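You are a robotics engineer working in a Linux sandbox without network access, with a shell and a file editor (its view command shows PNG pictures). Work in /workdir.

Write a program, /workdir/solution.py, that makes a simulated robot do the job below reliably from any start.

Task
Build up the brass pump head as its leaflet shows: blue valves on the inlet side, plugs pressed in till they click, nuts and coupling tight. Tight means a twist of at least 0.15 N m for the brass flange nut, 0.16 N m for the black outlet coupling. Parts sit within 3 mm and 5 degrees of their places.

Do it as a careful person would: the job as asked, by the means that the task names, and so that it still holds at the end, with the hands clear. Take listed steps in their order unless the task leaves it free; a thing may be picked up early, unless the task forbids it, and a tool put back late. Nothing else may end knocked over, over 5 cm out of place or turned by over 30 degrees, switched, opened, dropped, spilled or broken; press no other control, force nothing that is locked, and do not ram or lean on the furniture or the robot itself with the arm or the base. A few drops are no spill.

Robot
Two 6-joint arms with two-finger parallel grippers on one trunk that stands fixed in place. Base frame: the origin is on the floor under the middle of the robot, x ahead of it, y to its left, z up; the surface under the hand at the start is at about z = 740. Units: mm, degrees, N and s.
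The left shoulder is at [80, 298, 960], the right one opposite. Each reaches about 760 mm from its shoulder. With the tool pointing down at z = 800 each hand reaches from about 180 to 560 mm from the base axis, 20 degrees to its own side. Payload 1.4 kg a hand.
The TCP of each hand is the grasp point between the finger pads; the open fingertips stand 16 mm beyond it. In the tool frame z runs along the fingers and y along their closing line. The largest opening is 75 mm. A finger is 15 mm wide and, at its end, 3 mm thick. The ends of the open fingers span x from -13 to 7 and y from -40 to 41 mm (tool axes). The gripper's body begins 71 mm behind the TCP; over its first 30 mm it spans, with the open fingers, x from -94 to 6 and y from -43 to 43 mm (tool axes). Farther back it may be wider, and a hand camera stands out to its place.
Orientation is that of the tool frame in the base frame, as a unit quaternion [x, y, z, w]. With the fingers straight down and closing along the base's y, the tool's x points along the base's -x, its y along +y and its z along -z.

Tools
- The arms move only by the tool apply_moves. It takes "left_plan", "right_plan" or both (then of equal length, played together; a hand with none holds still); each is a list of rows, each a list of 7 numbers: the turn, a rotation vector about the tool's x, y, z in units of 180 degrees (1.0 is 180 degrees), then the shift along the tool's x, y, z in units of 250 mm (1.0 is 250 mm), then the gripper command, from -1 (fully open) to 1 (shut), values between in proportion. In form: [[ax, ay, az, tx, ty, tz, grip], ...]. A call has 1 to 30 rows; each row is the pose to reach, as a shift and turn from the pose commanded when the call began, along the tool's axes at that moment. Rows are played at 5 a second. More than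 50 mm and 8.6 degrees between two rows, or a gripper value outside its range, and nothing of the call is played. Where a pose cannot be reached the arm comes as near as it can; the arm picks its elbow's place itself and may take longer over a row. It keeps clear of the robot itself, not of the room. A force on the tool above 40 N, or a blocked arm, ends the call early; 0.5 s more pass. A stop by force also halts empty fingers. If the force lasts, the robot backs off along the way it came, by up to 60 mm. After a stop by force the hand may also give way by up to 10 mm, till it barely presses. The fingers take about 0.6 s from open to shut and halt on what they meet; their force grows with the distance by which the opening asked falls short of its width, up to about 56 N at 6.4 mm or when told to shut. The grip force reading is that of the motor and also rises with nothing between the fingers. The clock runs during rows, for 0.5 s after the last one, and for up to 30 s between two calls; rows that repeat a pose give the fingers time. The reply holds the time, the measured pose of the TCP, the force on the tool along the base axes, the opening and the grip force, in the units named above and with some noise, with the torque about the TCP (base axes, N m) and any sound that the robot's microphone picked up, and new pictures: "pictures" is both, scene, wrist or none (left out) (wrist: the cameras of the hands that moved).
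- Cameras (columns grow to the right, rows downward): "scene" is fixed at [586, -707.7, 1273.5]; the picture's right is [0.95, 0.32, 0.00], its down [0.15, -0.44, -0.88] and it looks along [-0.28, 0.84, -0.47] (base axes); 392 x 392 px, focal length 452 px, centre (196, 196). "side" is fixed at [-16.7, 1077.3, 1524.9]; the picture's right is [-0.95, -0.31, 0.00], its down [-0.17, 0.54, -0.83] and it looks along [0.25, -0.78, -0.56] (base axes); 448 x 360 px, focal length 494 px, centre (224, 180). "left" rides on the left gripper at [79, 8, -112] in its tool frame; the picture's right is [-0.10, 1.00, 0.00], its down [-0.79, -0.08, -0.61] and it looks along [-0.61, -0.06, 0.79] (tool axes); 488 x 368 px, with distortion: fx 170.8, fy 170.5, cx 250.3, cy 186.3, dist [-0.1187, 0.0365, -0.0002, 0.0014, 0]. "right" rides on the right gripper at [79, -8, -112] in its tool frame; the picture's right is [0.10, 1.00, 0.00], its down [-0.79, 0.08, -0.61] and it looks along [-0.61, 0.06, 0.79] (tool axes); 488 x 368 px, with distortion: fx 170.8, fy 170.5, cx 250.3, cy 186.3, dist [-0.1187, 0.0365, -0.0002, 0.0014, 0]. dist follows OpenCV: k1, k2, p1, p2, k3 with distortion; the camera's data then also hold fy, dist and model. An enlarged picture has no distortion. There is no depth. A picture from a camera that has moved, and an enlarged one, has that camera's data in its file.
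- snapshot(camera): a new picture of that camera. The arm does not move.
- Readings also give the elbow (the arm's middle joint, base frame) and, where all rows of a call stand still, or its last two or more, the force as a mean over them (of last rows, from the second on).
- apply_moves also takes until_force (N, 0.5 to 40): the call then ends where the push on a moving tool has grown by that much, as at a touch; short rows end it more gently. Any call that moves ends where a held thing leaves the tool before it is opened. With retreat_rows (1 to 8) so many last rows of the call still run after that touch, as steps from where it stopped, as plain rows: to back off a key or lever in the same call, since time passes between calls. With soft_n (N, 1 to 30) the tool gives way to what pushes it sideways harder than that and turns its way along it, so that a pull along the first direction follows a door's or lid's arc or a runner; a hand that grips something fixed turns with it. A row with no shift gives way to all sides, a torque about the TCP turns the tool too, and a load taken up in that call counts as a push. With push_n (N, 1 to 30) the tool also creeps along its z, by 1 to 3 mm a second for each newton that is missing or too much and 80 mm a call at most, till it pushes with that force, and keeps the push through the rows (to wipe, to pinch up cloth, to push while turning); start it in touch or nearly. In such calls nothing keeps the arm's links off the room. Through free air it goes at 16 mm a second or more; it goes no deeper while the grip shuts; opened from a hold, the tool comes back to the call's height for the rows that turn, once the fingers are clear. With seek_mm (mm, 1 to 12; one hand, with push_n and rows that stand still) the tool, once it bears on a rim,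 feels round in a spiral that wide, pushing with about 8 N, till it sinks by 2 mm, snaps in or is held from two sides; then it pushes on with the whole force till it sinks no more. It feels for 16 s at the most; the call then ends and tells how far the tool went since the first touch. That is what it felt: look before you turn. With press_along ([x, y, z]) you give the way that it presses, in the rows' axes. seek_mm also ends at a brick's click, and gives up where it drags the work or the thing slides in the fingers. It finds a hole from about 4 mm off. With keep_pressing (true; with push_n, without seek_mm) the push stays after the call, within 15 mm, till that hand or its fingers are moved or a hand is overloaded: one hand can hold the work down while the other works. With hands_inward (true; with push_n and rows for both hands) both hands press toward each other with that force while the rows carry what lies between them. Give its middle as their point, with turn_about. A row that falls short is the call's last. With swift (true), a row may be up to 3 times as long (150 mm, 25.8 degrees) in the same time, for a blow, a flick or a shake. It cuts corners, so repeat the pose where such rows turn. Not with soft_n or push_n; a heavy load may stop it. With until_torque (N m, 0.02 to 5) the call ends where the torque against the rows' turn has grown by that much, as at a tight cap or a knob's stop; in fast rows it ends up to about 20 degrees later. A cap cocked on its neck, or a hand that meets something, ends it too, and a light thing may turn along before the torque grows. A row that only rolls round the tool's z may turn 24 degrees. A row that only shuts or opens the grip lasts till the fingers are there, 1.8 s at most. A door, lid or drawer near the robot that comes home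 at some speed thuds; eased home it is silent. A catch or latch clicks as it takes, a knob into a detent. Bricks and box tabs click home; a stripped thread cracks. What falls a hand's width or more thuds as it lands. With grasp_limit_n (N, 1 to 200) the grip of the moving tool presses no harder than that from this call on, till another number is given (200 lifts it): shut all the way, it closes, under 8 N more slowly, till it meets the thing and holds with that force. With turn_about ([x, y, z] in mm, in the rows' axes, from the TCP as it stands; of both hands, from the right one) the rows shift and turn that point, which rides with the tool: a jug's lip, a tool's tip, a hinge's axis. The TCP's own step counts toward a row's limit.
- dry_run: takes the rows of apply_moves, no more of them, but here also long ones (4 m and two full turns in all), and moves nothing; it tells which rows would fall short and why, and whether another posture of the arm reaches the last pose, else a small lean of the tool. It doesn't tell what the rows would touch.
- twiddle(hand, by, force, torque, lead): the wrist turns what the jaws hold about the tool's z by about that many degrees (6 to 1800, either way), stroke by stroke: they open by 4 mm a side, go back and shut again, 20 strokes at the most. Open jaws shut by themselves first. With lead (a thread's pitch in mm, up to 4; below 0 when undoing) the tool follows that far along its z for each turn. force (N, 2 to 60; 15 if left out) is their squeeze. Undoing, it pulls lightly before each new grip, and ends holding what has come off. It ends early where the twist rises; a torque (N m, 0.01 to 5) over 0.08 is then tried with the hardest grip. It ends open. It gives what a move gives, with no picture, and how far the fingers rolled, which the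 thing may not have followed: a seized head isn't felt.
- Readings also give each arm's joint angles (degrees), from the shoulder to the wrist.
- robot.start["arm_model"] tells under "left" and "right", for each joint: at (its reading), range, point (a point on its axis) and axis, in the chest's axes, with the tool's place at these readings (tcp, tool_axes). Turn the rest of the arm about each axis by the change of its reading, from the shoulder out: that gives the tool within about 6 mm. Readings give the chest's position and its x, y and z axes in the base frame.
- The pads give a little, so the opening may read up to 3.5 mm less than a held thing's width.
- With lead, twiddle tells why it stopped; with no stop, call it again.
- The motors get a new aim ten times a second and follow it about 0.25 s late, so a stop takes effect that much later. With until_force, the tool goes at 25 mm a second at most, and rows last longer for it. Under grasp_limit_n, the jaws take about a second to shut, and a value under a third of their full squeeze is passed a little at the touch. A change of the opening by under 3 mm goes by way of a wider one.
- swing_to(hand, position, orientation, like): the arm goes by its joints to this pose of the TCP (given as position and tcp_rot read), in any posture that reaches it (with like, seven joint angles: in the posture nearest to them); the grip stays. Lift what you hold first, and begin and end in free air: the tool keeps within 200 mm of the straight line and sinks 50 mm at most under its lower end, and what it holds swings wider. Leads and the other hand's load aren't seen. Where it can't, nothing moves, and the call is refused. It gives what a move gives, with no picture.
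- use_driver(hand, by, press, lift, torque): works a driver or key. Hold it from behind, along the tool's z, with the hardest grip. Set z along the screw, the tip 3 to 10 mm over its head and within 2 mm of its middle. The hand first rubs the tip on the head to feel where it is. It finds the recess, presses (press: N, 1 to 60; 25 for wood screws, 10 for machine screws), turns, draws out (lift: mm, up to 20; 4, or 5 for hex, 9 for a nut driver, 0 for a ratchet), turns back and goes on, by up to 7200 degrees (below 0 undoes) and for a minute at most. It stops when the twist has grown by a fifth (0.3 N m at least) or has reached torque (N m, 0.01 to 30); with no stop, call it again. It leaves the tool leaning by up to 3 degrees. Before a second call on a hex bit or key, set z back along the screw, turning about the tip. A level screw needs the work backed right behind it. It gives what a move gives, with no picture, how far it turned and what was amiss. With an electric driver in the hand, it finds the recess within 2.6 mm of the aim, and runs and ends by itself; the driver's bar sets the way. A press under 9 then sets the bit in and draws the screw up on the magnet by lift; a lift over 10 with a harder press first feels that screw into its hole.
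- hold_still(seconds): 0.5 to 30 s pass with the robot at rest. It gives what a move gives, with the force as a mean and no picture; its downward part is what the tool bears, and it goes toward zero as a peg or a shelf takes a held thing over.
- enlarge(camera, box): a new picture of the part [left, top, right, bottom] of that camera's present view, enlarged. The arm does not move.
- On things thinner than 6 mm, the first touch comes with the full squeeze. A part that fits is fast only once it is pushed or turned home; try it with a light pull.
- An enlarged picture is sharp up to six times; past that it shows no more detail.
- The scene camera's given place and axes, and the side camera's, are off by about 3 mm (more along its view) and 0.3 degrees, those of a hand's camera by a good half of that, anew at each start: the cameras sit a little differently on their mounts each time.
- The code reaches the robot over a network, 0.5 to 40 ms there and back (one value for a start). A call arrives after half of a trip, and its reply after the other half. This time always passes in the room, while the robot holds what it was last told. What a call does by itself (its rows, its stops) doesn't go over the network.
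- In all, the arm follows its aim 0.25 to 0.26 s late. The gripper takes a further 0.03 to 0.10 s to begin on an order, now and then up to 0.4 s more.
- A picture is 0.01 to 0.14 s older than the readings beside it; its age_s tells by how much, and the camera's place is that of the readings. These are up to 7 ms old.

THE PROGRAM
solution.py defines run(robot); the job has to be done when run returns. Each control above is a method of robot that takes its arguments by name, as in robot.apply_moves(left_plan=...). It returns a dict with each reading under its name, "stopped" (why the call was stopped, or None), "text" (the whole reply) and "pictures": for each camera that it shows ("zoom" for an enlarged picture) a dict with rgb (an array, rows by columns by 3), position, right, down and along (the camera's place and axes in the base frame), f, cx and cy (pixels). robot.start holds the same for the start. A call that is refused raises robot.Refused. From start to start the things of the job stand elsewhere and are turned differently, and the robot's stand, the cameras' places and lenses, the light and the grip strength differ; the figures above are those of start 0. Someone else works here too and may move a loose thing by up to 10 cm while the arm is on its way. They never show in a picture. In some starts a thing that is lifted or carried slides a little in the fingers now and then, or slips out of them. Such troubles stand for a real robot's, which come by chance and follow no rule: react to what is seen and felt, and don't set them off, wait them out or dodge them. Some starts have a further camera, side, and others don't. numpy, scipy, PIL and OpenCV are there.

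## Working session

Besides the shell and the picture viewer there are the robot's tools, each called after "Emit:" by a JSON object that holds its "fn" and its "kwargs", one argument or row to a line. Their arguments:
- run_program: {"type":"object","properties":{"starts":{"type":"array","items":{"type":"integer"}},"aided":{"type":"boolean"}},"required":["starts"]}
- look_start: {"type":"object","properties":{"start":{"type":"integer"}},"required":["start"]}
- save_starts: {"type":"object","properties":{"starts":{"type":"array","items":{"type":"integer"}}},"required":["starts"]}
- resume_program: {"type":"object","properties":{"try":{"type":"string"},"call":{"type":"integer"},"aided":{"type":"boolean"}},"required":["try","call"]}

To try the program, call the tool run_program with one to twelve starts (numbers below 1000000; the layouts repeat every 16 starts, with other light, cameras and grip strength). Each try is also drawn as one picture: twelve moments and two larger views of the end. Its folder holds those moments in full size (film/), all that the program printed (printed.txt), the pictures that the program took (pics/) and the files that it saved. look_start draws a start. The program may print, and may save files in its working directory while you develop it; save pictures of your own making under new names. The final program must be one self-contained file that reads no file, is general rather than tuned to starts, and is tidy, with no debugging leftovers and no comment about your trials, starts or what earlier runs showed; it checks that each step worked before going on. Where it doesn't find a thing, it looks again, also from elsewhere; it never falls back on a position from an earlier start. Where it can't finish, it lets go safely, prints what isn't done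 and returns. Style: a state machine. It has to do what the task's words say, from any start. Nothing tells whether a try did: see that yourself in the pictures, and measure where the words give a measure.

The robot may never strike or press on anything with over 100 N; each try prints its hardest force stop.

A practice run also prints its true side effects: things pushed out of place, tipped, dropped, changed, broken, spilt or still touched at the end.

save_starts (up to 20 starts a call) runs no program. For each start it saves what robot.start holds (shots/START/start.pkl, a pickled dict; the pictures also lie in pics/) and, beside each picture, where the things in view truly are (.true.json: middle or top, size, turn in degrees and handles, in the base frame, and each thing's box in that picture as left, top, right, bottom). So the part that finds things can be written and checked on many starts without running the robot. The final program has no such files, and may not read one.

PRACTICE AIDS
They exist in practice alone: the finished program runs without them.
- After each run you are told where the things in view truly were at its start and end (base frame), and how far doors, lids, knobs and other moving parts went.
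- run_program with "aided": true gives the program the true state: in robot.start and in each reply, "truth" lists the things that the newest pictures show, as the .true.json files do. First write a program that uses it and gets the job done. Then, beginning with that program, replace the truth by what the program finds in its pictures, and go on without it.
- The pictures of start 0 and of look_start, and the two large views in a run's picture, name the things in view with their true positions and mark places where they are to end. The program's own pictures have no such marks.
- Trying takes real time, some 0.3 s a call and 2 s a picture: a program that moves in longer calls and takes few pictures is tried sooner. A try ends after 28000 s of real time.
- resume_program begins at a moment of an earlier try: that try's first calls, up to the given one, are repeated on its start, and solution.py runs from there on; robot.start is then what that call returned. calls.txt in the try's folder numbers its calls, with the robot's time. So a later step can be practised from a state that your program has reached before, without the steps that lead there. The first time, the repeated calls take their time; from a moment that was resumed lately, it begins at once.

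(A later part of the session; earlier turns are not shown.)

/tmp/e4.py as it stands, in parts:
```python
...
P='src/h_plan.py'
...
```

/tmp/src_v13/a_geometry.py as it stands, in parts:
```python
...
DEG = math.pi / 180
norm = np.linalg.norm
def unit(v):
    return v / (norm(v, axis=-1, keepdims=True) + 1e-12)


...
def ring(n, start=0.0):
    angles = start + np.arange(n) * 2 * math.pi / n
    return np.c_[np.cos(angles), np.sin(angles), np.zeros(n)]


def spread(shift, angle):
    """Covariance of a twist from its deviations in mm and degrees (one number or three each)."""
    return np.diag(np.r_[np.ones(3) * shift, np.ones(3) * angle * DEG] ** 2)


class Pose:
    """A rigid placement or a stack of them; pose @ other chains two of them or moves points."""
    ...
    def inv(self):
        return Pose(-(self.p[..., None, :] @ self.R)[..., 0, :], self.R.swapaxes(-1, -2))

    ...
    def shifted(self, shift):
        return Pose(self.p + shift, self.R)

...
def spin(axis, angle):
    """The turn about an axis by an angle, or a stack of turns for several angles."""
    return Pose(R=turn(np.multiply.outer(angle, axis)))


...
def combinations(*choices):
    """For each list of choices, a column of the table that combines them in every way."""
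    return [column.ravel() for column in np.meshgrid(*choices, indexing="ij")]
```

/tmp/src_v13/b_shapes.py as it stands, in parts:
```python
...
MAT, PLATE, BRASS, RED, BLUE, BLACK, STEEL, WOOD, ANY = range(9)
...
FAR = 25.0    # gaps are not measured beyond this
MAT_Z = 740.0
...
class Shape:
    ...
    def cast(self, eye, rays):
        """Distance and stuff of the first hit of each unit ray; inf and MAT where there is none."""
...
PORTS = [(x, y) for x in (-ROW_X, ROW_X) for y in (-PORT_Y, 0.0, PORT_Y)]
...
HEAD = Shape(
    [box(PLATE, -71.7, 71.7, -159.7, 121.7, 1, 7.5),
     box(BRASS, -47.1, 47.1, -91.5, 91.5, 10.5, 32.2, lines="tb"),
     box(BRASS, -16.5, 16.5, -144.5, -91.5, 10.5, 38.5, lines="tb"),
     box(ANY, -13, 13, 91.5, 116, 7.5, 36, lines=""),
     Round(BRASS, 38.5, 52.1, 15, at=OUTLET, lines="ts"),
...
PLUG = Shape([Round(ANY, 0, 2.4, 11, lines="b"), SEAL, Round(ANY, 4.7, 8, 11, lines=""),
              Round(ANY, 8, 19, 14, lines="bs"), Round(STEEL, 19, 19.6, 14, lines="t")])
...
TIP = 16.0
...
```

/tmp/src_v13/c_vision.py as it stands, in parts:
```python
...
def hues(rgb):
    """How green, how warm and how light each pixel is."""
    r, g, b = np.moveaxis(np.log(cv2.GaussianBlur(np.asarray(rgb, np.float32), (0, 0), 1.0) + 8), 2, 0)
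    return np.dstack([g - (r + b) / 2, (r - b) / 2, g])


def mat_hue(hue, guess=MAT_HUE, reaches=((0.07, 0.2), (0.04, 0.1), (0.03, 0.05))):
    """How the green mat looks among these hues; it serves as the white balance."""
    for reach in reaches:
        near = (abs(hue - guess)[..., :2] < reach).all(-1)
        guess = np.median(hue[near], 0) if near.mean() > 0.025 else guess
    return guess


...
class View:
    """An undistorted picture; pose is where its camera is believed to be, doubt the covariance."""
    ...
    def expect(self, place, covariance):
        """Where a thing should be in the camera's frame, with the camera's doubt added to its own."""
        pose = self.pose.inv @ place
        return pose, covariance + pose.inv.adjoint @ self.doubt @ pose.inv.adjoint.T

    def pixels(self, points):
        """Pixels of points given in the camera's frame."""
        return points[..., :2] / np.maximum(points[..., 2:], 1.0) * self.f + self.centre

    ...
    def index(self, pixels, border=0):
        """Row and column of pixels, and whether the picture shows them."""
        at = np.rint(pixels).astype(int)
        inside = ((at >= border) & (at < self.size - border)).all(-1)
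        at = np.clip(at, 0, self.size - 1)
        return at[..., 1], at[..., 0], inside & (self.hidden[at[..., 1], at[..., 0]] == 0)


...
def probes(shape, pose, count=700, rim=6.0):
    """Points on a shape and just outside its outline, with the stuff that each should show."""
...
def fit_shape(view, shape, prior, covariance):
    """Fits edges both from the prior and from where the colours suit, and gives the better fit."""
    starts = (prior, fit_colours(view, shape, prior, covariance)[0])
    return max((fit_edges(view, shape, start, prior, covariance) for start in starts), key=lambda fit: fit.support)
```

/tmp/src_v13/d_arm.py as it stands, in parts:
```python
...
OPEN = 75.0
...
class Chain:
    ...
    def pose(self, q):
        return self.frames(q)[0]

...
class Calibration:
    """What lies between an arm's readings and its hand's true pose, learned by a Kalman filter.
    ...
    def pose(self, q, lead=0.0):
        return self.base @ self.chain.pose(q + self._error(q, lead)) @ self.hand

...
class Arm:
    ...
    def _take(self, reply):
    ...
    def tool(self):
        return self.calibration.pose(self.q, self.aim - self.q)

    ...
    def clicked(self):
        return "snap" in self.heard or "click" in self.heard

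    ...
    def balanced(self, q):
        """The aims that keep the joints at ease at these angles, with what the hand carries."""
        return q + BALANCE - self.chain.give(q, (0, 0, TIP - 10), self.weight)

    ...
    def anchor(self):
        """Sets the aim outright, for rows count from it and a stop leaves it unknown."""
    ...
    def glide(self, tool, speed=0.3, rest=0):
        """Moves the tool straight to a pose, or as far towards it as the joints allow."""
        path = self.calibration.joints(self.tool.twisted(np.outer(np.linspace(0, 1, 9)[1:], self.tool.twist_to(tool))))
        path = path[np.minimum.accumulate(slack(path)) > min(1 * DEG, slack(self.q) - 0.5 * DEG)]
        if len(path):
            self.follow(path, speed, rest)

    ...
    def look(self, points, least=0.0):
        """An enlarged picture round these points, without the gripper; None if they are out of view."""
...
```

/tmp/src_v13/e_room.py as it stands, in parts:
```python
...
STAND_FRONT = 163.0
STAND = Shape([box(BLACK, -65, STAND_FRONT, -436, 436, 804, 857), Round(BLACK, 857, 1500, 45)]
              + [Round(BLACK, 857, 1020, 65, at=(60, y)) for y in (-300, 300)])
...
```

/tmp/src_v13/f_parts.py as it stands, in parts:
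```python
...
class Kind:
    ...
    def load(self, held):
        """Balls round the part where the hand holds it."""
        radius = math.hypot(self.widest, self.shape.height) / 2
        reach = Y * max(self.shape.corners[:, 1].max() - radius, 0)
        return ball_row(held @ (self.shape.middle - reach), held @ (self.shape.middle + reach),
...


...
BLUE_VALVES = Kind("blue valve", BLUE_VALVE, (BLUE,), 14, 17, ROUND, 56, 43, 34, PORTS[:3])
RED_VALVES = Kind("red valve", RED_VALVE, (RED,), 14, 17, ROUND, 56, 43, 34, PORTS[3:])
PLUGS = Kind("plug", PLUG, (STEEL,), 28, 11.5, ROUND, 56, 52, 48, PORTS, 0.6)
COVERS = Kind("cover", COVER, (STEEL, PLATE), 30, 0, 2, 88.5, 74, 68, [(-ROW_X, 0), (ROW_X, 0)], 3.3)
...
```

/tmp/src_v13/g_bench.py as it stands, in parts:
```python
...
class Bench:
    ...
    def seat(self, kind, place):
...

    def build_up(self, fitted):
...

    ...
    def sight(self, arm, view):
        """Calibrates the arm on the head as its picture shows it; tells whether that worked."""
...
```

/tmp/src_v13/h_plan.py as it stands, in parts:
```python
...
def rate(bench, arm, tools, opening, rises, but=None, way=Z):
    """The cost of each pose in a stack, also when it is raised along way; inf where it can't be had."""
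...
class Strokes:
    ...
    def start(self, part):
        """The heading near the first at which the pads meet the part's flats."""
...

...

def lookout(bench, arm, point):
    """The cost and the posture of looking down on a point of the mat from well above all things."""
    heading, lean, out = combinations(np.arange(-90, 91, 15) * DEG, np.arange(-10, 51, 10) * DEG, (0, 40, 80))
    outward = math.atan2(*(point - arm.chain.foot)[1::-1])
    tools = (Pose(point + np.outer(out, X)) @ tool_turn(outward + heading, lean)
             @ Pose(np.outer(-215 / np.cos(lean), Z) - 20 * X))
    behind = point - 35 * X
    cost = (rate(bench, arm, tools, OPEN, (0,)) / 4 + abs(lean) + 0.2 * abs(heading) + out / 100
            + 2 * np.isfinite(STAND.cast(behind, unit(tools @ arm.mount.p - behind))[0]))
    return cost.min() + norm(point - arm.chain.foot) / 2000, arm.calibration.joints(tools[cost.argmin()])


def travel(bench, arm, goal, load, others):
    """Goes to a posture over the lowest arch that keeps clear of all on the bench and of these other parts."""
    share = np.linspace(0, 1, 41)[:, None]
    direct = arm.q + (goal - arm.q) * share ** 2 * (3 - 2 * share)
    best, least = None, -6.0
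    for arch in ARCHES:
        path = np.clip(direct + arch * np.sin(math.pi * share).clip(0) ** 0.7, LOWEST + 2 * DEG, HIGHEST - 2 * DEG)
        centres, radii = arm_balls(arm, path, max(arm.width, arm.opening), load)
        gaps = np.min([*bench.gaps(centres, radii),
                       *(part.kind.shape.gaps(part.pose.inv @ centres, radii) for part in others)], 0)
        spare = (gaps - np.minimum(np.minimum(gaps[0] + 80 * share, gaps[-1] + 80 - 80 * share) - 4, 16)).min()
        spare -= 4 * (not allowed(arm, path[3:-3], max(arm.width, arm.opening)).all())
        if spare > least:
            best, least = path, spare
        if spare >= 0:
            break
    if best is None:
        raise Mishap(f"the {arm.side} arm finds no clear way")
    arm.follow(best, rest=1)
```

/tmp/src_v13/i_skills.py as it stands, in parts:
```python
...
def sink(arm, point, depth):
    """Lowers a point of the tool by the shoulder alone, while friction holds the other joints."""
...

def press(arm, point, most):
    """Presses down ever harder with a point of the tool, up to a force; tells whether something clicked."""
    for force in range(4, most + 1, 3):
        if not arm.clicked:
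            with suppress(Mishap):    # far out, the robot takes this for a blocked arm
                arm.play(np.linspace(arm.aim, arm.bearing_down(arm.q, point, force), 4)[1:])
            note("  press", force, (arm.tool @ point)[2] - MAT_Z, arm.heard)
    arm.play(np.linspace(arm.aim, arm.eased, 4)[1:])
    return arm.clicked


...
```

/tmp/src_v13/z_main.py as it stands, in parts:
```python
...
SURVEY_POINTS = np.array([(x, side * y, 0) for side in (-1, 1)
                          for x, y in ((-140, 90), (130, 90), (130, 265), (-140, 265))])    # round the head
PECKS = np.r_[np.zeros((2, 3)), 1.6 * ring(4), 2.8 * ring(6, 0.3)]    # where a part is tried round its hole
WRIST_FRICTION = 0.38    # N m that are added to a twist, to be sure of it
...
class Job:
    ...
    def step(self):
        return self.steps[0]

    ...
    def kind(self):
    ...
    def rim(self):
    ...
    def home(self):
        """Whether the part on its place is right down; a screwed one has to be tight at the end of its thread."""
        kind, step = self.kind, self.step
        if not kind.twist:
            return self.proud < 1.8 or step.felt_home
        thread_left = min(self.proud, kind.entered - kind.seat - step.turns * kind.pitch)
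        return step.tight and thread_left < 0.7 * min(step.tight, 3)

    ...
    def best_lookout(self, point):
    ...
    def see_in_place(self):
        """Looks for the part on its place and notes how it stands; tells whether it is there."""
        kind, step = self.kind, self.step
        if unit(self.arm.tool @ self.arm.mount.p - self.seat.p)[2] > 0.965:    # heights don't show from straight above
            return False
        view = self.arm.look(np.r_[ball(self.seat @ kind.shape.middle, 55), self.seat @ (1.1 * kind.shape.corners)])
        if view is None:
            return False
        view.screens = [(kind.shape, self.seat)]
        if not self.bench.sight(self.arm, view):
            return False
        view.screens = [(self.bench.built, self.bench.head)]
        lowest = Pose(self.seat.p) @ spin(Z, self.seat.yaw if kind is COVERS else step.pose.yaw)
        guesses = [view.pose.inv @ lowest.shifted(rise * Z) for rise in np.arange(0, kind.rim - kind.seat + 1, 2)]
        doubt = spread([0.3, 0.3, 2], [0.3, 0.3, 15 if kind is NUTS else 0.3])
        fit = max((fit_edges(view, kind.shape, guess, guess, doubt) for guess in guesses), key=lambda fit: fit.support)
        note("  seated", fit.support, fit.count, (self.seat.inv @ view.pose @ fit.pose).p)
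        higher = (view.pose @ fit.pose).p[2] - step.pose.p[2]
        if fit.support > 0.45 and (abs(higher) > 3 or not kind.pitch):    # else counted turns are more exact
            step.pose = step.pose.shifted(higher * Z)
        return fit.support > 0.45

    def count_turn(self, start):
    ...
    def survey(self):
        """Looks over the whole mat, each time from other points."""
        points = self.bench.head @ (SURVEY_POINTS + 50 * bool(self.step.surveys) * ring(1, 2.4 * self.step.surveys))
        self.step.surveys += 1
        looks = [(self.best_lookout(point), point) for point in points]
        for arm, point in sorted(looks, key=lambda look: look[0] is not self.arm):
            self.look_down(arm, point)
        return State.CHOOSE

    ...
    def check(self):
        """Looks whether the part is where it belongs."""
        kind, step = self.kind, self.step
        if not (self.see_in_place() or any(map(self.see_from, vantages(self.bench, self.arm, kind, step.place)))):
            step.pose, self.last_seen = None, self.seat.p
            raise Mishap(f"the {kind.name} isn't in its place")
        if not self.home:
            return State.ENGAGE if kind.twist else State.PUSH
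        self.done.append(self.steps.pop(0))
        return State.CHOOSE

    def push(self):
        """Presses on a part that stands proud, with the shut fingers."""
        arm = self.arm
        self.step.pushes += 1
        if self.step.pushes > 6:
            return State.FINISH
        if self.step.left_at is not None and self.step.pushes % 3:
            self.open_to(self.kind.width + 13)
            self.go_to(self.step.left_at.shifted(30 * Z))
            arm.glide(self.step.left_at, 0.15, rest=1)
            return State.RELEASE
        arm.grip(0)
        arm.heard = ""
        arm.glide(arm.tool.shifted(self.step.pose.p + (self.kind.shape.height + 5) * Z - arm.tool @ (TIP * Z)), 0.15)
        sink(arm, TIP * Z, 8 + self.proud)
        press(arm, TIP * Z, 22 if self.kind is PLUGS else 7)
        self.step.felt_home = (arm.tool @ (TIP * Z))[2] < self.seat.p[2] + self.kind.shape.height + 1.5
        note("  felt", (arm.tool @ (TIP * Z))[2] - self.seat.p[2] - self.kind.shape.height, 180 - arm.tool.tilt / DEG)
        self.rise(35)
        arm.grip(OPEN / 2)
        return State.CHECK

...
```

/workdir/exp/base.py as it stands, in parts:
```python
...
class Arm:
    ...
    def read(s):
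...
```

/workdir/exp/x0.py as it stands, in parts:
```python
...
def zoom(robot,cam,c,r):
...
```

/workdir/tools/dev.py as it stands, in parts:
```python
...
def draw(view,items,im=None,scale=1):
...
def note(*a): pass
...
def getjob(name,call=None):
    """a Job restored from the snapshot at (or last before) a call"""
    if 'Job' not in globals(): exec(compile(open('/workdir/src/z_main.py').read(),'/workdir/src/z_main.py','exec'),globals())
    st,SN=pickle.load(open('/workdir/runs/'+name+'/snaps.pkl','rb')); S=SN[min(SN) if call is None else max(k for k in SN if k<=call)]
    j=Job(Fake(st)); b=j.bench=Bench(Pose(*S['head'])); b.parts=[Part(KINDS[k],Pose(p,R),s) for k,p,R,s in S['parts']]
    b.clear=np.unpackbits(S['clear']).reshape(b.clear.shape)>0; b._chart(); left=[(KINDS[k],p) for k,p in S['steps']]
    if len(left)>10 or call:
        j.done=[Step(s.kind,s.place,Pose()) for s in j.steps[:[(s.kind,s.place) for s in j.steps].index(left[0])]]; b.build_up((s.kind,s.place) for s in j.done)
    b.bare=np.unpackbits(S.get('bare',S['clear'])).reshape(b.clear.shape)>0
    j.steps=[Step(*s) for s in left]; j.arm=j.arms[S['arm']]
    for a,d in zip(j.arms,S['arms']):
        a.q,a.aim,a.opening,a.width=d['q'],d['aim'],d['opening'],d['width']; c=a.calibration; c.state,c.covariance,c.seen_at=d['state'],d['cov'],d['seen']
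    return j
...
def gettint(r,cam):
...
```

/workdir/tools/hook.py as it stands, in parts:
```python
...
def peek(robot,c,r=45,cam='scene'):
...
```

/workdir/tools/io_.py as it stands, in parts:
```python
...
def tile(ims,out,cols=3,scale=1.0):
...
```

```bash
cd /workdir; ls -d runs/*start3 runs/*start19 runs/*start35 runs/*start51 runs/*start67 runs/*start83 runs/*start99 runs/*start115 runs/*start131 runs/*start147 runs/*start163 runs/*start179 2>/dev/null | while read d; do [ -f $d/snaps.pkl ] && echo $d; done; sed -n '/^def fit_edges/,/^def surprise/p' src/c_vision.py
cat > /tmp/t2.py <<'E'
from dev import *
d='runs/046_start195'; calls=[l.split() for l in open(d+'/calls.txt') if l[0].isdigit()]
E=[int(c[0]) for c in calls if c[3]=='enlarge']; fs=dict(zip(E,sorted(glob.glob(d+'/pics/*zoom.png'),key=lambda f:int(os.path.basename(f).split('_')[0]))))
src=[x for x in sorted(glob.glob('runs/*/snaps.pkl')) if int(x.split('start')[1].split('/')[0].split('_')[0])%16==3][-1].split('/')[1]
j=getjob(src); b=j.bench; print(src,b.head.p,b.head.yaw/DEG)
b.build_up([(BLUE_VALVES,p) for p in PORTS[:3]]+[(RED_VALVES,p) for p in PORTS[3:]]+[(PLUGS,p) for p in PORTS[:4]])
out={}
for n in (380,382,384,386,389,403):
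    v=View(load(fs[n]),gettint('046_start195','left'),None,spread(6,3))
    best=None
    for k in range(12):
        f=fit_shape(v,b.built,*v.expect(b.head,spread([4,4,.5],[.1,.1,1])))
        if best is None or f.support>best.support: best=f
        if best.support>.7: break
    v.pose=b.head@best.pose.inv; print(n,best.support); out[n]=(fs[n],v.pose.p,v.pose.R)
pickle.dump((src,out),open('/tmp/ck.pkl','wb'))
E
./py /tmp/t2.py
```

```text
runs/014_start19
runs/015_start19
runs/018_start51
runs/019_start67
runs/020_start83
runs/021_start83
runs/025_start115
runs/025_start99
runs/032_start163
runs/041_start163
def fit_edges(view, shape, start, prior, covariance, widths=((5, 3, 2, 1.5), (1.5, 1, 1))):
    """Draws a shape's edges onto the picture's, from the pose start and held by a prior.

    The shape may swell a little as a seventh unknown, so that its size isn't taken for distance.
    """
    pose, stiffness = start, np.eye(7) / 0.15 ** 2
    stiffness[:6, :6] = np.linalg.inv(covariance)
    for stage in widths:
        points, pixels, normals, sides = visible_edges(view, shape, pose)
        if len(points) < 12:
            return Fit(start, np.zeros((6, 6)), np.zeros(6), 0.0, 0)
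        places, weights = edge_candidates(view, pixels, normals, sides, 2.5 * stage[0])
        seen = pose @ points
        push = np.c_[normals, -(normals * seen[:, :2]).sum(1) / seen[:, 2]] * view.f / seen[:, 2:] @ pose.R
        jacobian = np.c_[push, np.cross(points, push), (push * (points - shape.middle)).sum(1) / shape.radius]
        step, back = np.zeros(7), np.r_[pose.twist_to(prior), 0]
        for width in np.repeat(stage, 3):
            likely = weights * np.exp(-0.5 * ((places - (jacobian @ step)[:, None]) / width) ** 2)
            total = likely.sum(1)
            target = (likely * places).sum(1) / (total + 1e-9)
            trust = total / (total + 0.15)
            weighted = jacobian.T * trust * min(1.0, 100 / len(points)) / width
            information = weighted @ jacobian
            step = np.linalg.solve(information + stiffness, weighted @ target + stiffness @ back)
        pose = pose.twisted(step[:6])
    information -= np.outer(information[6], information[6]) / (information[6, 6] + stiffness[6, 6])
    pull = weighted @ (target - jacobian @ step)
    return Fit(pose, information[:6, :6], pull[:6], trust.mean(), len(points))


def surprise(prior, covariance, pose):
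041_start163 [409.56 -71.09 740.  ] -0.09153467876354401
380 0.6431145297679985
382 0.5896262641244393
384 0.6377944555516077
386 0.650151422635225
389 0.7269578014811418
403 0.6412860133252788
```

```bash
cd /workdir; cat > /tmp/t3.py <<'E'
from dev import *
src,out=pickle.load(open('/tmp/ck.pkl','rb')); j=getjob(src); b=j.bench
b.build_up([(BLUE_VALVES,p) for p in PORTS[:3]]+[(RED_VALVES,p) for p in PORTS[3:]]+[(PLUGS,p) for p in PORTS[:4]])
ims=[]; kind=PLUGS
for n,(f,p,R) in out.items():
    if n in(403,): continue
    v=View(load(f),gettint('046_start195','left'),Pose(p,R)); v.screens=[(b.built,b.head)]; items=[]
    for place in PORTS[4:]:
        t=time.time(); seat=b.seat(kind,place); pivot=Pose((11,0,kind.rim-kind.seat))
        G=[v.pose.inv@seat.shifted(2*Z)@spin(Z,az*DEG)@pivot@spin(Y,tl*DEG)@pivot.inv for az in range(0,360,45) for tl in (15,35)]
        res=[]
        for g in G:
            for st in (g,):
                fit=fit_shape(v,kind.shape,st,spread(2,[8,8,.1])); pts,stf=probes(kind.shape,fit.pose)
                r,c,sh=v.index(v.pixels(fit.pose@pts[stf==STEEL])); res.append((fit.support,float(v.stuff[r,c,STEEL].mean()) if len(r) else 0,fit))
        res.sort(key=lambda r:-r[0]*r[1]); fit=res[0][2]; P=seat.inv@v.pose@fit.pose
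        print(n,place,[(round(float(r[0]),2),round(r[1],2)) for r in res[:3]],fit.count,'top',P@(19.6*Z),'tilt',round(P.tilt/DEG),round(time.time()-t,1))
        items.append((kind.shape,fit.pose,(0,255,255)))
    ims.append(draw(v,items))
tile(ims,'view/r1.png',3,0.6)
E
./py /tmp/t3.py
```

```text
380 (27.0, 0.0) [(0.67, 0.97), (0.67, 0.98), (0.67, 0.98)] 165 top [-5.91 -6.78 27.15] tilt 30 3.3
380 (27.0, 43.0) [(0.29, 0.21), (0.24, 0.2), (0.2, 0.18)] 124 top [ 8.14 -6.97 13.39] tilt 45 2.4
382 (27.0, 0.0) [(0.64, 0.98), (0.64, 0.97), (0.64, 0.97)] 176 top [-5.54 -7.26 26.96] tilt 30 2.3
382 (27.0, 43.0) [(0.29, 0.01), (0.29, 0.01), (0.17, 0.01)] 115 top [-8.63  7.36 26.9 ] tilt 44 2.7
384 (27.0, 0.0) [(0.69, 0.97), (0.68, 0.98), (0.68, 0.98)] 158 top [-5.37 -7.04 26.46] tilt 30 2.6
384 (27.0, 43.0) [(0.15, 0.12), (0.18, 0.07), (0.16, 0.07)] 211 top [ 5.79 13.58 21.97] tilt 48 3.2
386 (27.0, 0.0) [(0.54, 0.68), (0.35, 0.73), (0.35, 0.67)] 201 top [-6.01 -6.89 27.13] tilt 30 2.8
386 (27.0, 43.0) [(0.23, 0.6), (0.22, 0.59), (0.24, 0.54)] 207 top [13.97 -4.5  18.97] tilt 48 2.7
389 (27.0, 0.0) [(0.7, 0.97), (0.7, 0.97), (0.7, 0.97)] 102 top [-4.96 -7.83 25.02] tilt 28 2.7
389 (27.0, 43.0) [(0.38, 0.72), (0.41, 0.61), (0.4, 0.62)] 123 top [10.96 -0.05 19.46] tilt 56 2.5
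```

View /workdir/view/r1.png

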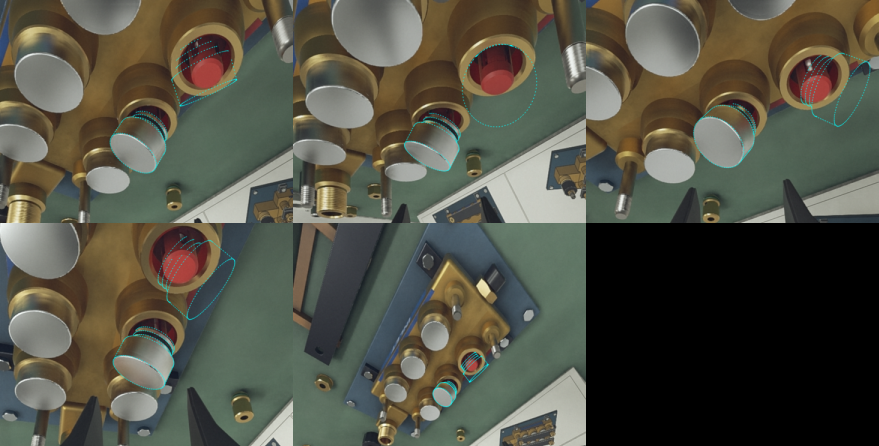

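```bash
cd /workdir; python3 - <<'E'
import re
def sub(f,a,b):
    s=open(f).read(); assert s.count(a)==1,(f,a,s.count(a)); open(f,'w').write(s.replace(a,b))
sub('src/h_plan.py','''np.arange(-10, 51, 10) * DEG, (0, 40, 80))''','''np.arange(-10, 51, 10) * DEG, range(0, 161, 40))''')
sub('src/h_plan.py','''    behind = point - 35 * X
    cost = (rate(bench, arm, tools, OPEN, (0,)) / 4 + abs(lean) + 0.2 * abs(heading) + out / 100
            + 2 * np.isfinite(STAND.cast(behind, unit(tools @ arm.mount.p - behind))[0]))
''','''    eyes, behind = tools @ arm.mount, point - 35 * X
    unseen = np.isfinite(STAND.cast(behind, unit(eyes.p - behind))[0]) | (unit(eyes.inv @ behind)[:, 2] < 0.66)
    cost = rate(bench, arm, tools, OPEN, (0,)) / 4 + abs(lean) + 0.2 * abs(heading) + out / 100 + 4 * unseen
''')
sub('src/z_main.py','''PECKS = np.r_''','''UNDER_STAND = np.array([(STAND_FRONT + 5, y, MAT_Z) for y in range(-360, 361, 180)])
PECKS = np.r_''')
sub('src/z_main.py','''        """Looks over the whole mat, each time from other points."""
        points = self.bench.head @ (SURVEY_POINTS + 50 * bool(self.step.surveys) * ring(1, 2.4 * self.step.surveys))
''','''        """Looks over the whole mat, each time from other points; for a missing part, under the stand's edge too."""
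        points = self.bench.head @ (SURVEY_POINTS + 50 * bool(self.step.surveys) * ring(1, 2.4 * self.step.surveys))
        if self.step.surveys:
            points = np.r_[points, UNDER_STAND + 45 * (-1) ** self.step.surveys * Y]
''')
sub('src/z_main.py','''        higher = (view.pose @ fit.pose).p[2] - step.pose.p[2]
        if fit.support > 0.45 and (abs(higher) > 3 or not kind.pitch):    # else counted turns are more exact
            step.pose = step.pose.shifted(higher * Z)
        return fit.support > 0.45
''','''        if fit.support < 0.45:
            return kind is PLUGS and step.pushes < 3 and self.see_cocked(view)
        higher = (view.pose @ fit.pose).p[2] - step.pose.p[2]
        if abs(higher) > 3 or not kind.pitch:    # else counted turns are more exact
            step.pose = step.pose.shifted(higher * Z)
        return True

    def see_cocked(self, view):
        """Tells whether the plug lies cocked in its port; it then counts as proud by its highest edge."""
        pivot = Pose((11, 0, PLUGS.rim - PLUGS.seat))
        heading, tilt = np.radians(combinations(range(0, 360, 45), (15, 35)))
        guesses = view.pose.inv @ self.seat.shifted(2 * Z) @ spin(Z, heading) @ pivot @ spin(Y, tilt) @ pivot.inv
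        fit = max((fit_shape(view, PLUG, guess, spread(2, [8, 8, 0.1])) for guess in guesses), key=lambda f: f.support)
        plug = self.seat.inv @ view.pose @ fit.pose
        proud = (plug @ PLUG.corners)[:, 2].max() - PLUG.height
        note("  cocked", fit.support, plug.tilt / DEG, proud, plug.p)
        cocked = fit.support > 0.5 and plug.tilt > 8 * DEG and proud > 4
        if cocked:
            self.step.pose, self.step.felt_home = self.seat.shifted(proud * Z), False
        return cocked
''')
sub('src/z_main.py','''            step.pose, self.last_seen = None, self.seat.p
''','''            step.pose, step.felt_home, self.last_seen = None, False, self.seat.p
''')
E
cat > /tmp/t4.py <<'E'
from dev import *
old={}; s=open('/tmp/src_v13/h_plan.py').read(); s=s[s.index('def lookout'):s.index('def travel')].replace('def lookout','def lookout0'); import dev; exec(s,dev.__dict__)
j=getjob('041_start162'); b=j.bench
for y in range(-405,406,90):
    p=np.array([168,y,740.]); a=j.best_lookout(p); c,q=lookout(b,a,p); eye=a.calibration.pose(q)@a.mount
    print(y,a.side,round(c,2),eye.p.round(),unit(eye.inv@(p-35*X)).round(2),np.degrees(q).round())
n=m=0
for r in sorted(glob.glob('runs/03[2-9]*/snaps.pkl'))[:14]:
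    try: j=getjob(r.split('/')[1]); b=j.bench
    except Exception as e: continue
    for p in list(b.head@SURVEY_POINTS)+[x.middle for x in b.parts if x.kind is COVERS]:
        for a in j.arms:
            c,q=lookout(b,a,p); c0,q0=dev.lookout0(b,a,p); n+=1
            if np.isfinite(min(c,c0)) and abs(q-q0).max()>.01: m+=1; print(r[5:18],p.round(),a.side,round(c0,1),round(c,1),(a.calibration.pose(q0)@a.mount.p).round(),(a.calibration.pose(q)@a.mount.p).round())
print(n,m)
E
time ./py /tmp/t4.py
```

```text
-405 right 1.26 [ 283. -317. 1055.] [-0.16 -0.34  0.93] [-36. -19. 124.  76.  10. 100.]
-315 left 1.37 [ 278.  -37. 1003.] [-0.08 -0.46  0.88] [-65.  28.  76.  43.  27.  38.]
-225 left 1.26 [ 302.  -35. 1023.] [-0.08 -0.43  0.9 ] [-65.  34.  63.  64.  25.  55.]
-135 right 1.04 [ 288. -258. 1040.] [ 0.07 -0.41  0.91] [ 34. -18. 123.  77. -20. -96.]
-45 left 0.94 [ 281.  -17. 1056.] [-0.02 -0.38  0.93] [-73.  19.  85.  74.  10.  90.]
45 left 0.94 [ 278.  179. 1041.] [-0.08 -0.41  0.91] [-53.  -7. 114.  66.  19.  74.]
135 left 1.03 [ 289.  259. 1041.] [-0.07 -0.41  0.91] [-36. -18. 122.  76.  20.  97.]
225 right 1.25 [ 302.   36. 1023.] [ 0.08 -0.43  0.9 ] [ 64.  33.  65.  63. -26. -53.]
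315 right 1.37 [ 277.   38. 1003.] [ 0.08 -0.46  0.88] [ 64.  27.  77.  43. -28. -36.]
405 left 1.27 [ 284.  316. 1056.] [ 0.16 -0.34  0.93] [ 35. -20. 125.  76. -10. -99.]
280 0
real	0m18.800s
user	0m18.507s
sys	0m0.157s
```

Emit:
{"fn": "save_starts", "kwargs": {
  "starts": [195]
}}

```text
shots/195: start.pkl, pics/000_scene.true.json, pics/000_right.true.json, pics/000_left.true.json, pics/000_side.true.json
```

```bash
cd /workdir; cat > /tmp/t5.py <<'E'
from dev import *
st=pickle.load(open('shots/195/start.pkl','rb')); st.pop('truth',None)
tints=[mat_hue(hues(st['pictures'][c]['rgb'])) for c in('left','right')]
st['pictures']={c:dict(p,rgb=np.shape(p['rgb'])) for c,p in st['pictures'].items()}
_,SN=pickle.load(open('runs/041_start163/snaps.pkl','rb')); S=dict(SN[min(SN)])
S['steps']=S['steps'][10:]; S['poses']=[None]*len(S['steps']); S['tints']=tints; S['arm']=0; S['state']='check'
S['parts']=[p for p in S['parts'] if p[0]>2 or (p[0]==2 and norm(p[1][:2]-[235,240])<45)]
print(S['steps'][:2],[(p[0],p[1]) for p in S['parts']])
pickle.dump((st,{379:S}),open('runs/046_start195/snaps.pkl','wb'))
E
./py /tmp/t5.py
cat > exp/x18.py <<'E'
CAP=800
_r0=_restore
def _restore(j):
    s=_r0(j); rep=j.robot.hold_still(seconds=0.5)
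    for a in j.arms:
        a.calibration=Calibration(a.chain); a._take(rep); a.opening=a.width; a.aim=a.balanced(a.q); a.anchor()
    for k in range(3): note('first sight',j.bench.sight(j.arm,j.arm.look(j.bench.head@HEAD.corners)))
    j.step.pose=Pose(j.rim.p)
    return s
_choose=Job.choose
def _ch(j):
    peek(j.robot,j.seat.p,80)
    return _choose(j) if j.kind is PLUGS else None
Job.choose=_ch
E
python3 tools/build.py exp/x18.py 046_start195:379
```

```text
[] [(3, array([224.28, -86.2 , 751.87])), (3, array([291.27, -77.01, 749.62])), (5, array([ 543.12, -159.99,  739.97])), (2, array([237.29, 244.59, 739.95])), (4, array([ 303.92, -210.39,  739.77])), (4, array([ 486.93, -294.31,  739.81])), (4, array([ 482.11, -390.86,  739.8 ])), (6, array([ 413.66, -289.11,  739.95])), (4, array([ 315.5 , -408.3 ,  739.81]))]
built ['exp/x18.py', '046_start195:379'] 2407
```

```bash
cd /workdir; sed -i "s/S\['steps'\]=S\['steps'\]\[10:\]/S['steps']=[(i,p) for i,k in enumerate(KINDS) for p in k.places][10:]/" /tmp/t5.py; ./py /tmp/t5.py | cut -c1-80; python3 tools/build.py exp/x18.py 046_start195:379
```

```text
[(2, (27.0, 0.0)), (2, (27.0, 43.0))] [(3, array([224.28, -86.2 , 751.87])), (3,
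built ['exp/x18.py', '046_start195:379'] 2407
```

Emit:
{"fn": "resume_program", "kwargs": {
  "try": "046_start195",
  "call": 379
}}

```text
start 195: the program crashed; ended at 609 s after 0 calls; force stops 0; side effects: none; picture: runs/048_start195/film.png
truly, at the start (base frame, mm): blue check valve middle [578.0, 272.0, 755.0], turned 92.0 degrees; blue check valve middle [170.0, -64.0, 755.0], turned -27.0 degrees; blue check valve middle [443.0, 154.0, 755.0], turned 91.0 degrees; black valve cover middle [220.0, -82.0, 756.0], turned -90.0 degrees; red check valve middle [499.0, 141.0, 755.0], turned -9.0 degrees; red check valve middle [312.0, 95.0, 755.0], turned 87.0 degrees; red check valve middle [420.0, 300.0, 755.0], turned -90.0 degrees; black valve cover middle [286.0, -72.0, 756.0], turned -91.0 degrees; large jetter middle [538.0, -157.0, 753.0], turned 12.0 degrees; valve plug middle [331.0, 148.0, 750.0], turned 34.0 degrees; valve plug middle [596.0, 198.0, 750.0], turned -15.0 degrees; valve plug middle [519.0, -62.0, 750.0], turned -167.0 degrees; brass flange nut middle [299.0, -207.0, 747.0], turned -117.0 degrees; brass flange nut middle [478.0, -387.0, 747.0], turned 43.0 degrees; valve plug middle [511.0, 65.0, 750.0], turned -150.0 degrees; valve plug middle [232.0, 248.0, 750.0], turned -111.0 degrees
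truly, at the end (base frame, mm): blue check valve middle [378.0, -24.0, 789.0], turned 32.0 degrees; blue check valve middle [378.0, -111.0, 789.0], turned 120.0 degrees; blue check valve middle [378.0, -67.0, 789.0], turned 60.0 degrees; black valve cover middle [220.0, -82.0, 756.0], turned -90.0 degrees; red check valve middle [433.0, -67.0, 789.0], turned -49.0 degrees; red check valve middle [432.0, -111.0, 789.0], turned 70.0 degrees; red check valve middle [432.0, -24.0, 789.0], turned -136.0 degrees; black valve cover middle [286.0, -72.0, 756.0], turned -91.0 degrees; large jetter middle [538.0, -157.0, 753.0], turned 12.0 degrees; valve plug middle [432.0, -110.0, 798.0], turned 14.0 degrees; valve plug middle [429.0, -71.0, 807.0], turned -65.0 degrees; valve plug middle [378.0, -110.0, 798.0], turned -136.0 degrees; brass flange nut middle [299.0, -207.0, 747.0], turned -117.0 degrees; brass flange nut middle [478.0, -387.0, 747.0], turned 43.0 degrees; valve plug middle [378.0, -67.0, 798.0], turned -169.0 degrees; valve plug middle [232.0, 248.0, 750.0], turned -111.0 degrees
Traceback (most recent call last):
  File "solution.py", line 2303, in <module>
    _r0=_restore
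        ^^^^^^^^
NameError: name '_restore' is not defined
```

```bash
cd /workdir; cat > exp/x18.py <<'E'
CAP=780
_c0=Job.check
def _ck(j):
    if not hasattr(j,'begun'):
        j.begun=1; rep=j.robot.hold_still(seconds=0.5)
        for a in j.arms:
            a.calibration=Calibration(a.chain); a._take(rep); a.opening=min(a.width,75); a.aim=a.balanced(a.q); a.anchor()
        for k in range(3): note('first sight',j.bench.sight(j.arm,j.arm.look(j.bench.head@HEAD.corners)))
        j.step.pose=Pose(j.rim.p)
    return _c0(j)
Job.check=_ck
def _ch(j):
    peek(j.robot,j.seat.p,80); print('left',len(j.steps))
Job.choose=_ch
E
python3 tools/build.py exp/x18.py 046_start195:379 && ./py -c "
import runpy; runpy.run_path('/workdir/solution.py'); print('loads')"
```

```text
built ['exp/x18.py', '046_start195:379'] 2407
loads
```

Emit:
{"fn": "resume_program", "kwargs": {
  "try": "046_start195",
  "call": 379
}}

```text
start 195: the program ran to its end; ended at 634 s after 22 calls; force stops 0; side effects: none; picture: runs/049_start195/film.png
truly, at the start (base frame, mm): blue check valve middle [578.0, 272.0, 755.0], turned 92.0 degrees; blue check valve middle [170.0, -64.0, 755.0], turned -27.0 degrees; blue check valve middle [443.0, 154.0, 755.0], turned 91.0 degrees; black valve cover middle [220.0, -82.0, 756.0], turned -90.0 degrees; red check valve middle [499.0, 141.0, 755.0], turned -9.0 degrees; red check valve middle [312.0, 95.0, 755.0], turned 87.0 degrees; red check valve middle [420.0, 300.0, 755.0], turned -90.0 degrees; black valve cover middle [286.0, -72.0, 756.0], turned -91.0 degrees; large jetter middle [538.0, -157.0, 753.0], turned 12.0 degrees; valve plug middle [331.0, 148.0, 750.0], turned 34.0 degrees; valve plug middle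 [596.0, 198.0, 750.0], turned -15.0 degrees; valve plug middle [519.0, -62.0, 750.0], turned -167.0 degrees; brass flange nut middle [299.0, -207.0, 747.0], turned -117.0 degrees; brass flange nut middle [478.0, -387.0, 747.0], turned 43.0 degrees; valve plug middle [511.0, 65.0, 750.0], turned -150.0 degrees; valve plug middle [232.0, 248.0, 750.0], turned -111.0 degrees
truly, at the end (base frame, mm): black valve cover middle [220.0, -82.0, 756.0], turned -90.0 degrees; red check valve middle [432.0, -67.0, 789.0], turned -47.0 degrees; red check valve middle [432.0, -24.0, 789.0], turned -136.0 degrees; black valve cover middle [286.0, -72.0, 756.0], turned -91.0 degrees; large jetter middle [538.0, -157.0, 753.0], turned 12.0 degrees; valve plug middle [432.0, -110.0, 798.0], turned 14.0 degrees; valve plug middle [432.0, -68.0, 799.0], turned -80.0 degrees; valve plug middle [378.0, -110.0, 798.0], turned -136.0 degrees; brass flange nut middle [299.0, -207.0, 747.0], turned -117.0 degrees; brass flange nut middle [478.0, -387.0, 747.0], turned 43.0 degrees; valve plug middle [378.0, -67.0, 798.0], turned -169.0 degrees; valve plug middle [232.0, 248.0, 750.0], turned -111.0 degrees; valve plug middle [378.0, -24.0, 798.0], turned -108.0 degrees; brass flange nut middle [483.0, -290.0, 747.0], turned 127.0 degrees; brass flange nut middle [311.0, -404.0, 747.0], turned -113.0 degrees; black outlet coupling middle [409.0, -285.0, 765.0], turned -117.0 degrees
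left 9
calls 22 sim 634 real 32 cpu 5
```

```bash
cd /workdir; d=$(ls -d runs/* | tail -1); echo $d; cut -c1-200 $d/notes.txt; ./py tools/raw.py $(basename $d) 380 999 r1 4 330 | tail -1
```

```text
runs/049_start195
[4 611s]   sight 0.69 968 [12.01 4.75 -9.55]
[4 611s] first sight True
[5 611s] first sight True
[6 611s] first sight True
[7 611s]   seated 0.21 155 [-0.37 -0.27 10.06]
[7 611s]   cocked 0.68 29.26 13.43 [1.57 -0.84 9.09]
[7 611s] PUSH
[11 623s]   press 4 79.34 
[12 624s]   press 7 67.78 
[13 625s]   press 10 37.09 
[14 626s]   press 13 34.59 
[15 628s]   press 16 33.38 
[16 629s]   press 19 32.44 
[17 630s]   press 22 29.86 
[18 631s]   felt -30.46 20.90
[21 634s]   seated 0.70 94 [-0.09 -0. 1.62]
[21 634s] CHOOSE plug (27.0, 43.0)
133 6
```

```bash
cd /workdir; grep -h -B4 " felt " runs/0[12345]*/notes.txt | grep "felt\|PUSH\|seated" | tail -14 | cut -c1-100; grep -n "^FAR" src/*.py; python3 - <<'E'
def sub(f,a,b):
    s=open(f).read(); assert s.count(a)==1,(f,a,s.count(a)); open(f,'w').write(s.replace(a,b))
sub('src/i_skills.py','''def press(arm, point, most):
    """Presses down ever harder with a point of the tool, up to a force; tells whether something clicked."""
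    for force in range(4, most + 1, 3):
        if not arm.clicked:
''','''def press(arm, point, most, depth=FAR):
    """Presses down ever harder with a point of the tool, up to a force or a depth; tells whether something clicked."""
    lowest = (arm.tool @ point)[2] - depth
    for force in range(4, most + 1, 3):
        if not arm.clicked and (arm.tool @ point)[2] > lowest:
''')
sub('src/z_main.py','''        """Whether the part on its place is right down; a screwed one has to be tight at the end of its thread."""
''','''        """Whether the part on its place is right down: a plug with a click, a screwed one tight at its thread's end."""
''')
sub('src/z_main.py','''            return self.proud < 1.8 or step.felt_home
''','''            return step.felt_home or (self.proud < 1.8 and (kind is not PLUGS or self.arm.clicked))
''')
sub('src/z_main.py','''        arm.glide(arm.tool.shifted(self.step.pose.p + (self.kind.shape.height + 5) * Z - arm.tool @ (TIP * Z)), 0.15)
        sink(arm, TIP * Z, 8 + self.proud)
        press(arm, TIP * Z, 22 if self.kind is PLUGS else 7)
        self.step.felt_home = (arm.tool @ (TIP * Z))[2] < self.seat.p[2] + self.kind.shape.height + 1.5
        note("  felt", (arm.tool @ (TIP * Z))[2] - self.seat.p[2] - self.kind.shape.height, 180 - arm.tool.tilt / DEG)
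''','''        top, tip = self.kind.shape.height * Z, TIP * Z - np.clip(40 * arm.tool.R[2, 0], -6, 6) * X    # its lower corner
        arm.glide(arm.tool.shifted(self.step.pose @ top + 5 * Z - arm.tool @ tip), 0.15, rest=1)
        sink(arm, tip, 8 + self.proud)
        note("  on", arm.tool @ tip - self.seat @ top)
        press(arm, tip, 22 if self.kind is PLUGS else 7, 5)
        off = arm.tool @ tip - self.seat @ top
        self.step.felt_home = abs(off[2]) < 1.5 and norm(off) < 10 and (self.kind is not PLUGS or self.proud < 4)
        note("  felt", off, 180 - arm.tool.tilt / DEG)
''')
E
python3 tools/build.py exp/x18.py 046_start195:379
```

```text
[189 249s]   felt -1.32 1.80
[183 240s]   seated 0.60 58 [-0.13 0.05 4.05]
[183 240s] PUSH
[189 248s]   felt -0.92 1.26
[195 259s]   seated 0.59 55 [0.09 0.02 4.03]
[195 259s] PUSH
[201 267s]   felt 0.43 1.17
[165 232s]   seated 0.61 58 [0.04 0.39 5.84]
[165 232s] PUSH
[171 242s]   felt -2.06 1.14
[180 246s]   seated 0.60 56 [0.07 0.14 4.76]
[180 246s] PUSH
[186 255s]   felt 0.86 0.86
[18 631s]   felt -30.46 20.90
src/b_shapes.py:7:FAR = 25.0    # gaps are not measured beyond this
built ['exp/x18.py', '046_start195:379'] 2411
```

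Emit:
{"fn": "resume_program", "kwargs": {
  "try": "046_start195",
  "call": 379
}}

```text
start 195: the program ran to its end; ended at 630 s after 18 calls; force stops 0; side effects: none; picture: runs/050_start195/film.png
truly, at the start (base frame, mm): blue check valve middle [578.0, 272.0, 755.0], turned 92.0 degrees; blue check valve middle [170.0, -64.0, 755.0], turned -27.0 degrees; blue check valve middle [443.0, 154.0, 755.0], turned 91.0 degrees; black valve cover middle [220.0, -82.0, 756.0], turned -90.0 degrees; red check valve middle [499.0, 141.0, 755.0], turned -9.0 degrees; red check valve middle [312.0, 95.0, 755.0], turned 87.0 degrees; red check valve middle [420.0, 300.0, 755.0], turned -90.0 degrees; black valve cover middle [286.0, -72.0, 756.0], turned -91.0 degrees; large jetter middle [538.0, -157.0, 753.0], turned 12.0 degrees; valve plug middle [331.0, 148.0, 750.0], turned 34.0 degrees; valve plug middle [596.0, 198.0, 750.0], turned -15.0 degrees; valve plug middle [519.0, -62.0, 750.0], turned -167.0 degrees; brass flange nut middle [299.0, -207.0, 747.0], turned -117.0 degrees; brass flange nut middle [478.0, -387.0, 747.0], turned 43.0 degrees; valve plug middle [511.0, 65.0, 750.0], turned -150.0 degrees; valve plug middle [232.0, 248.0, 750.0], turned -111.0 degrees
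truly, at the end (base frame, mm): black valve cover middle [220.0, -82.0, 756.0], turned -90.0 degrees; red check valve middle [433.0, -67.0, 789.0], turned -49.0 degrees; red check valve middle [432.0, -24.0, 789.0], turned -136.0 degrees; black valve cover middle [286.0, -72.0, 756.0], turned -91.0 degrees; large jetter middle [538.0, -157.0, 753.0], turned 12.0 degrees; valve plug middle [432.0, -110.0, 798.0], turned 14.0 degrees; valve plug middle [432.0, -67.0, 798.0], turned -74.0 degrees; valve plug middle [378.0, -110.0, 798.0], turned -136.0 degrees; brass flange nut middle [299.0, -207.0, 747.0], turned -117.0 degrees; brass flange nut middle [478.0, -387.0, 747.0], turned 43.0 degrees; valve plug middle [378.0, -67.0, 798.0], turned -169.0 degrees; valve plug middle [232.0, 248.0, 750.0], turned -111.0 degrees; valve plug middle [378.0, -24.0, 798.0], turned -108.0 degrees; brass flange nut middle [483.0, -290.0, 747.0], turned 127.0 degrees; brass flange nut middle [311.0, -404.0, 747.0], turned -113.0 degrees; black outlet coupling middle [409.0, -285.0, 765.0], turned -117.0 degrees
left 9
calls 18 sim 629 real 32 cpu 6
```

```bash
cd /workdir; d=$(ls -d runs/* | tail -1); echo $d; cut -c1-200 $d/notes.txt
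```

```text
runs/050_start195
[4 611s]   sight 0.69 968 [12.01 4.75 -9.55]
[4 611s] first sight True
[5 611s] first sight True
[6 611s] first sight True
[7 611s]   seated 0.22 103 [-1.11 -0.91 0.29]
[7 611s]   cocked 0.67 29.28 13.43 [1.58 -0.84 9.09]
[7 611s] PUSH
[10 622s]   on [1.9 0.99 -0.91]
[11 623s]   press 4 65.92 
[12 624s]   press 7 64.41 
[13 625s]    >> apply_moves heard: snap
[13 625s]   press 10 62.56 snap
[14 626s]   felt [2.31 2.43 -2.17] 30.22
[17 629s]   seated 0.71 112 [-0.05 -0.04 0.22]
[17 629s] CHOOSE plug (27.0, 43.0)
```

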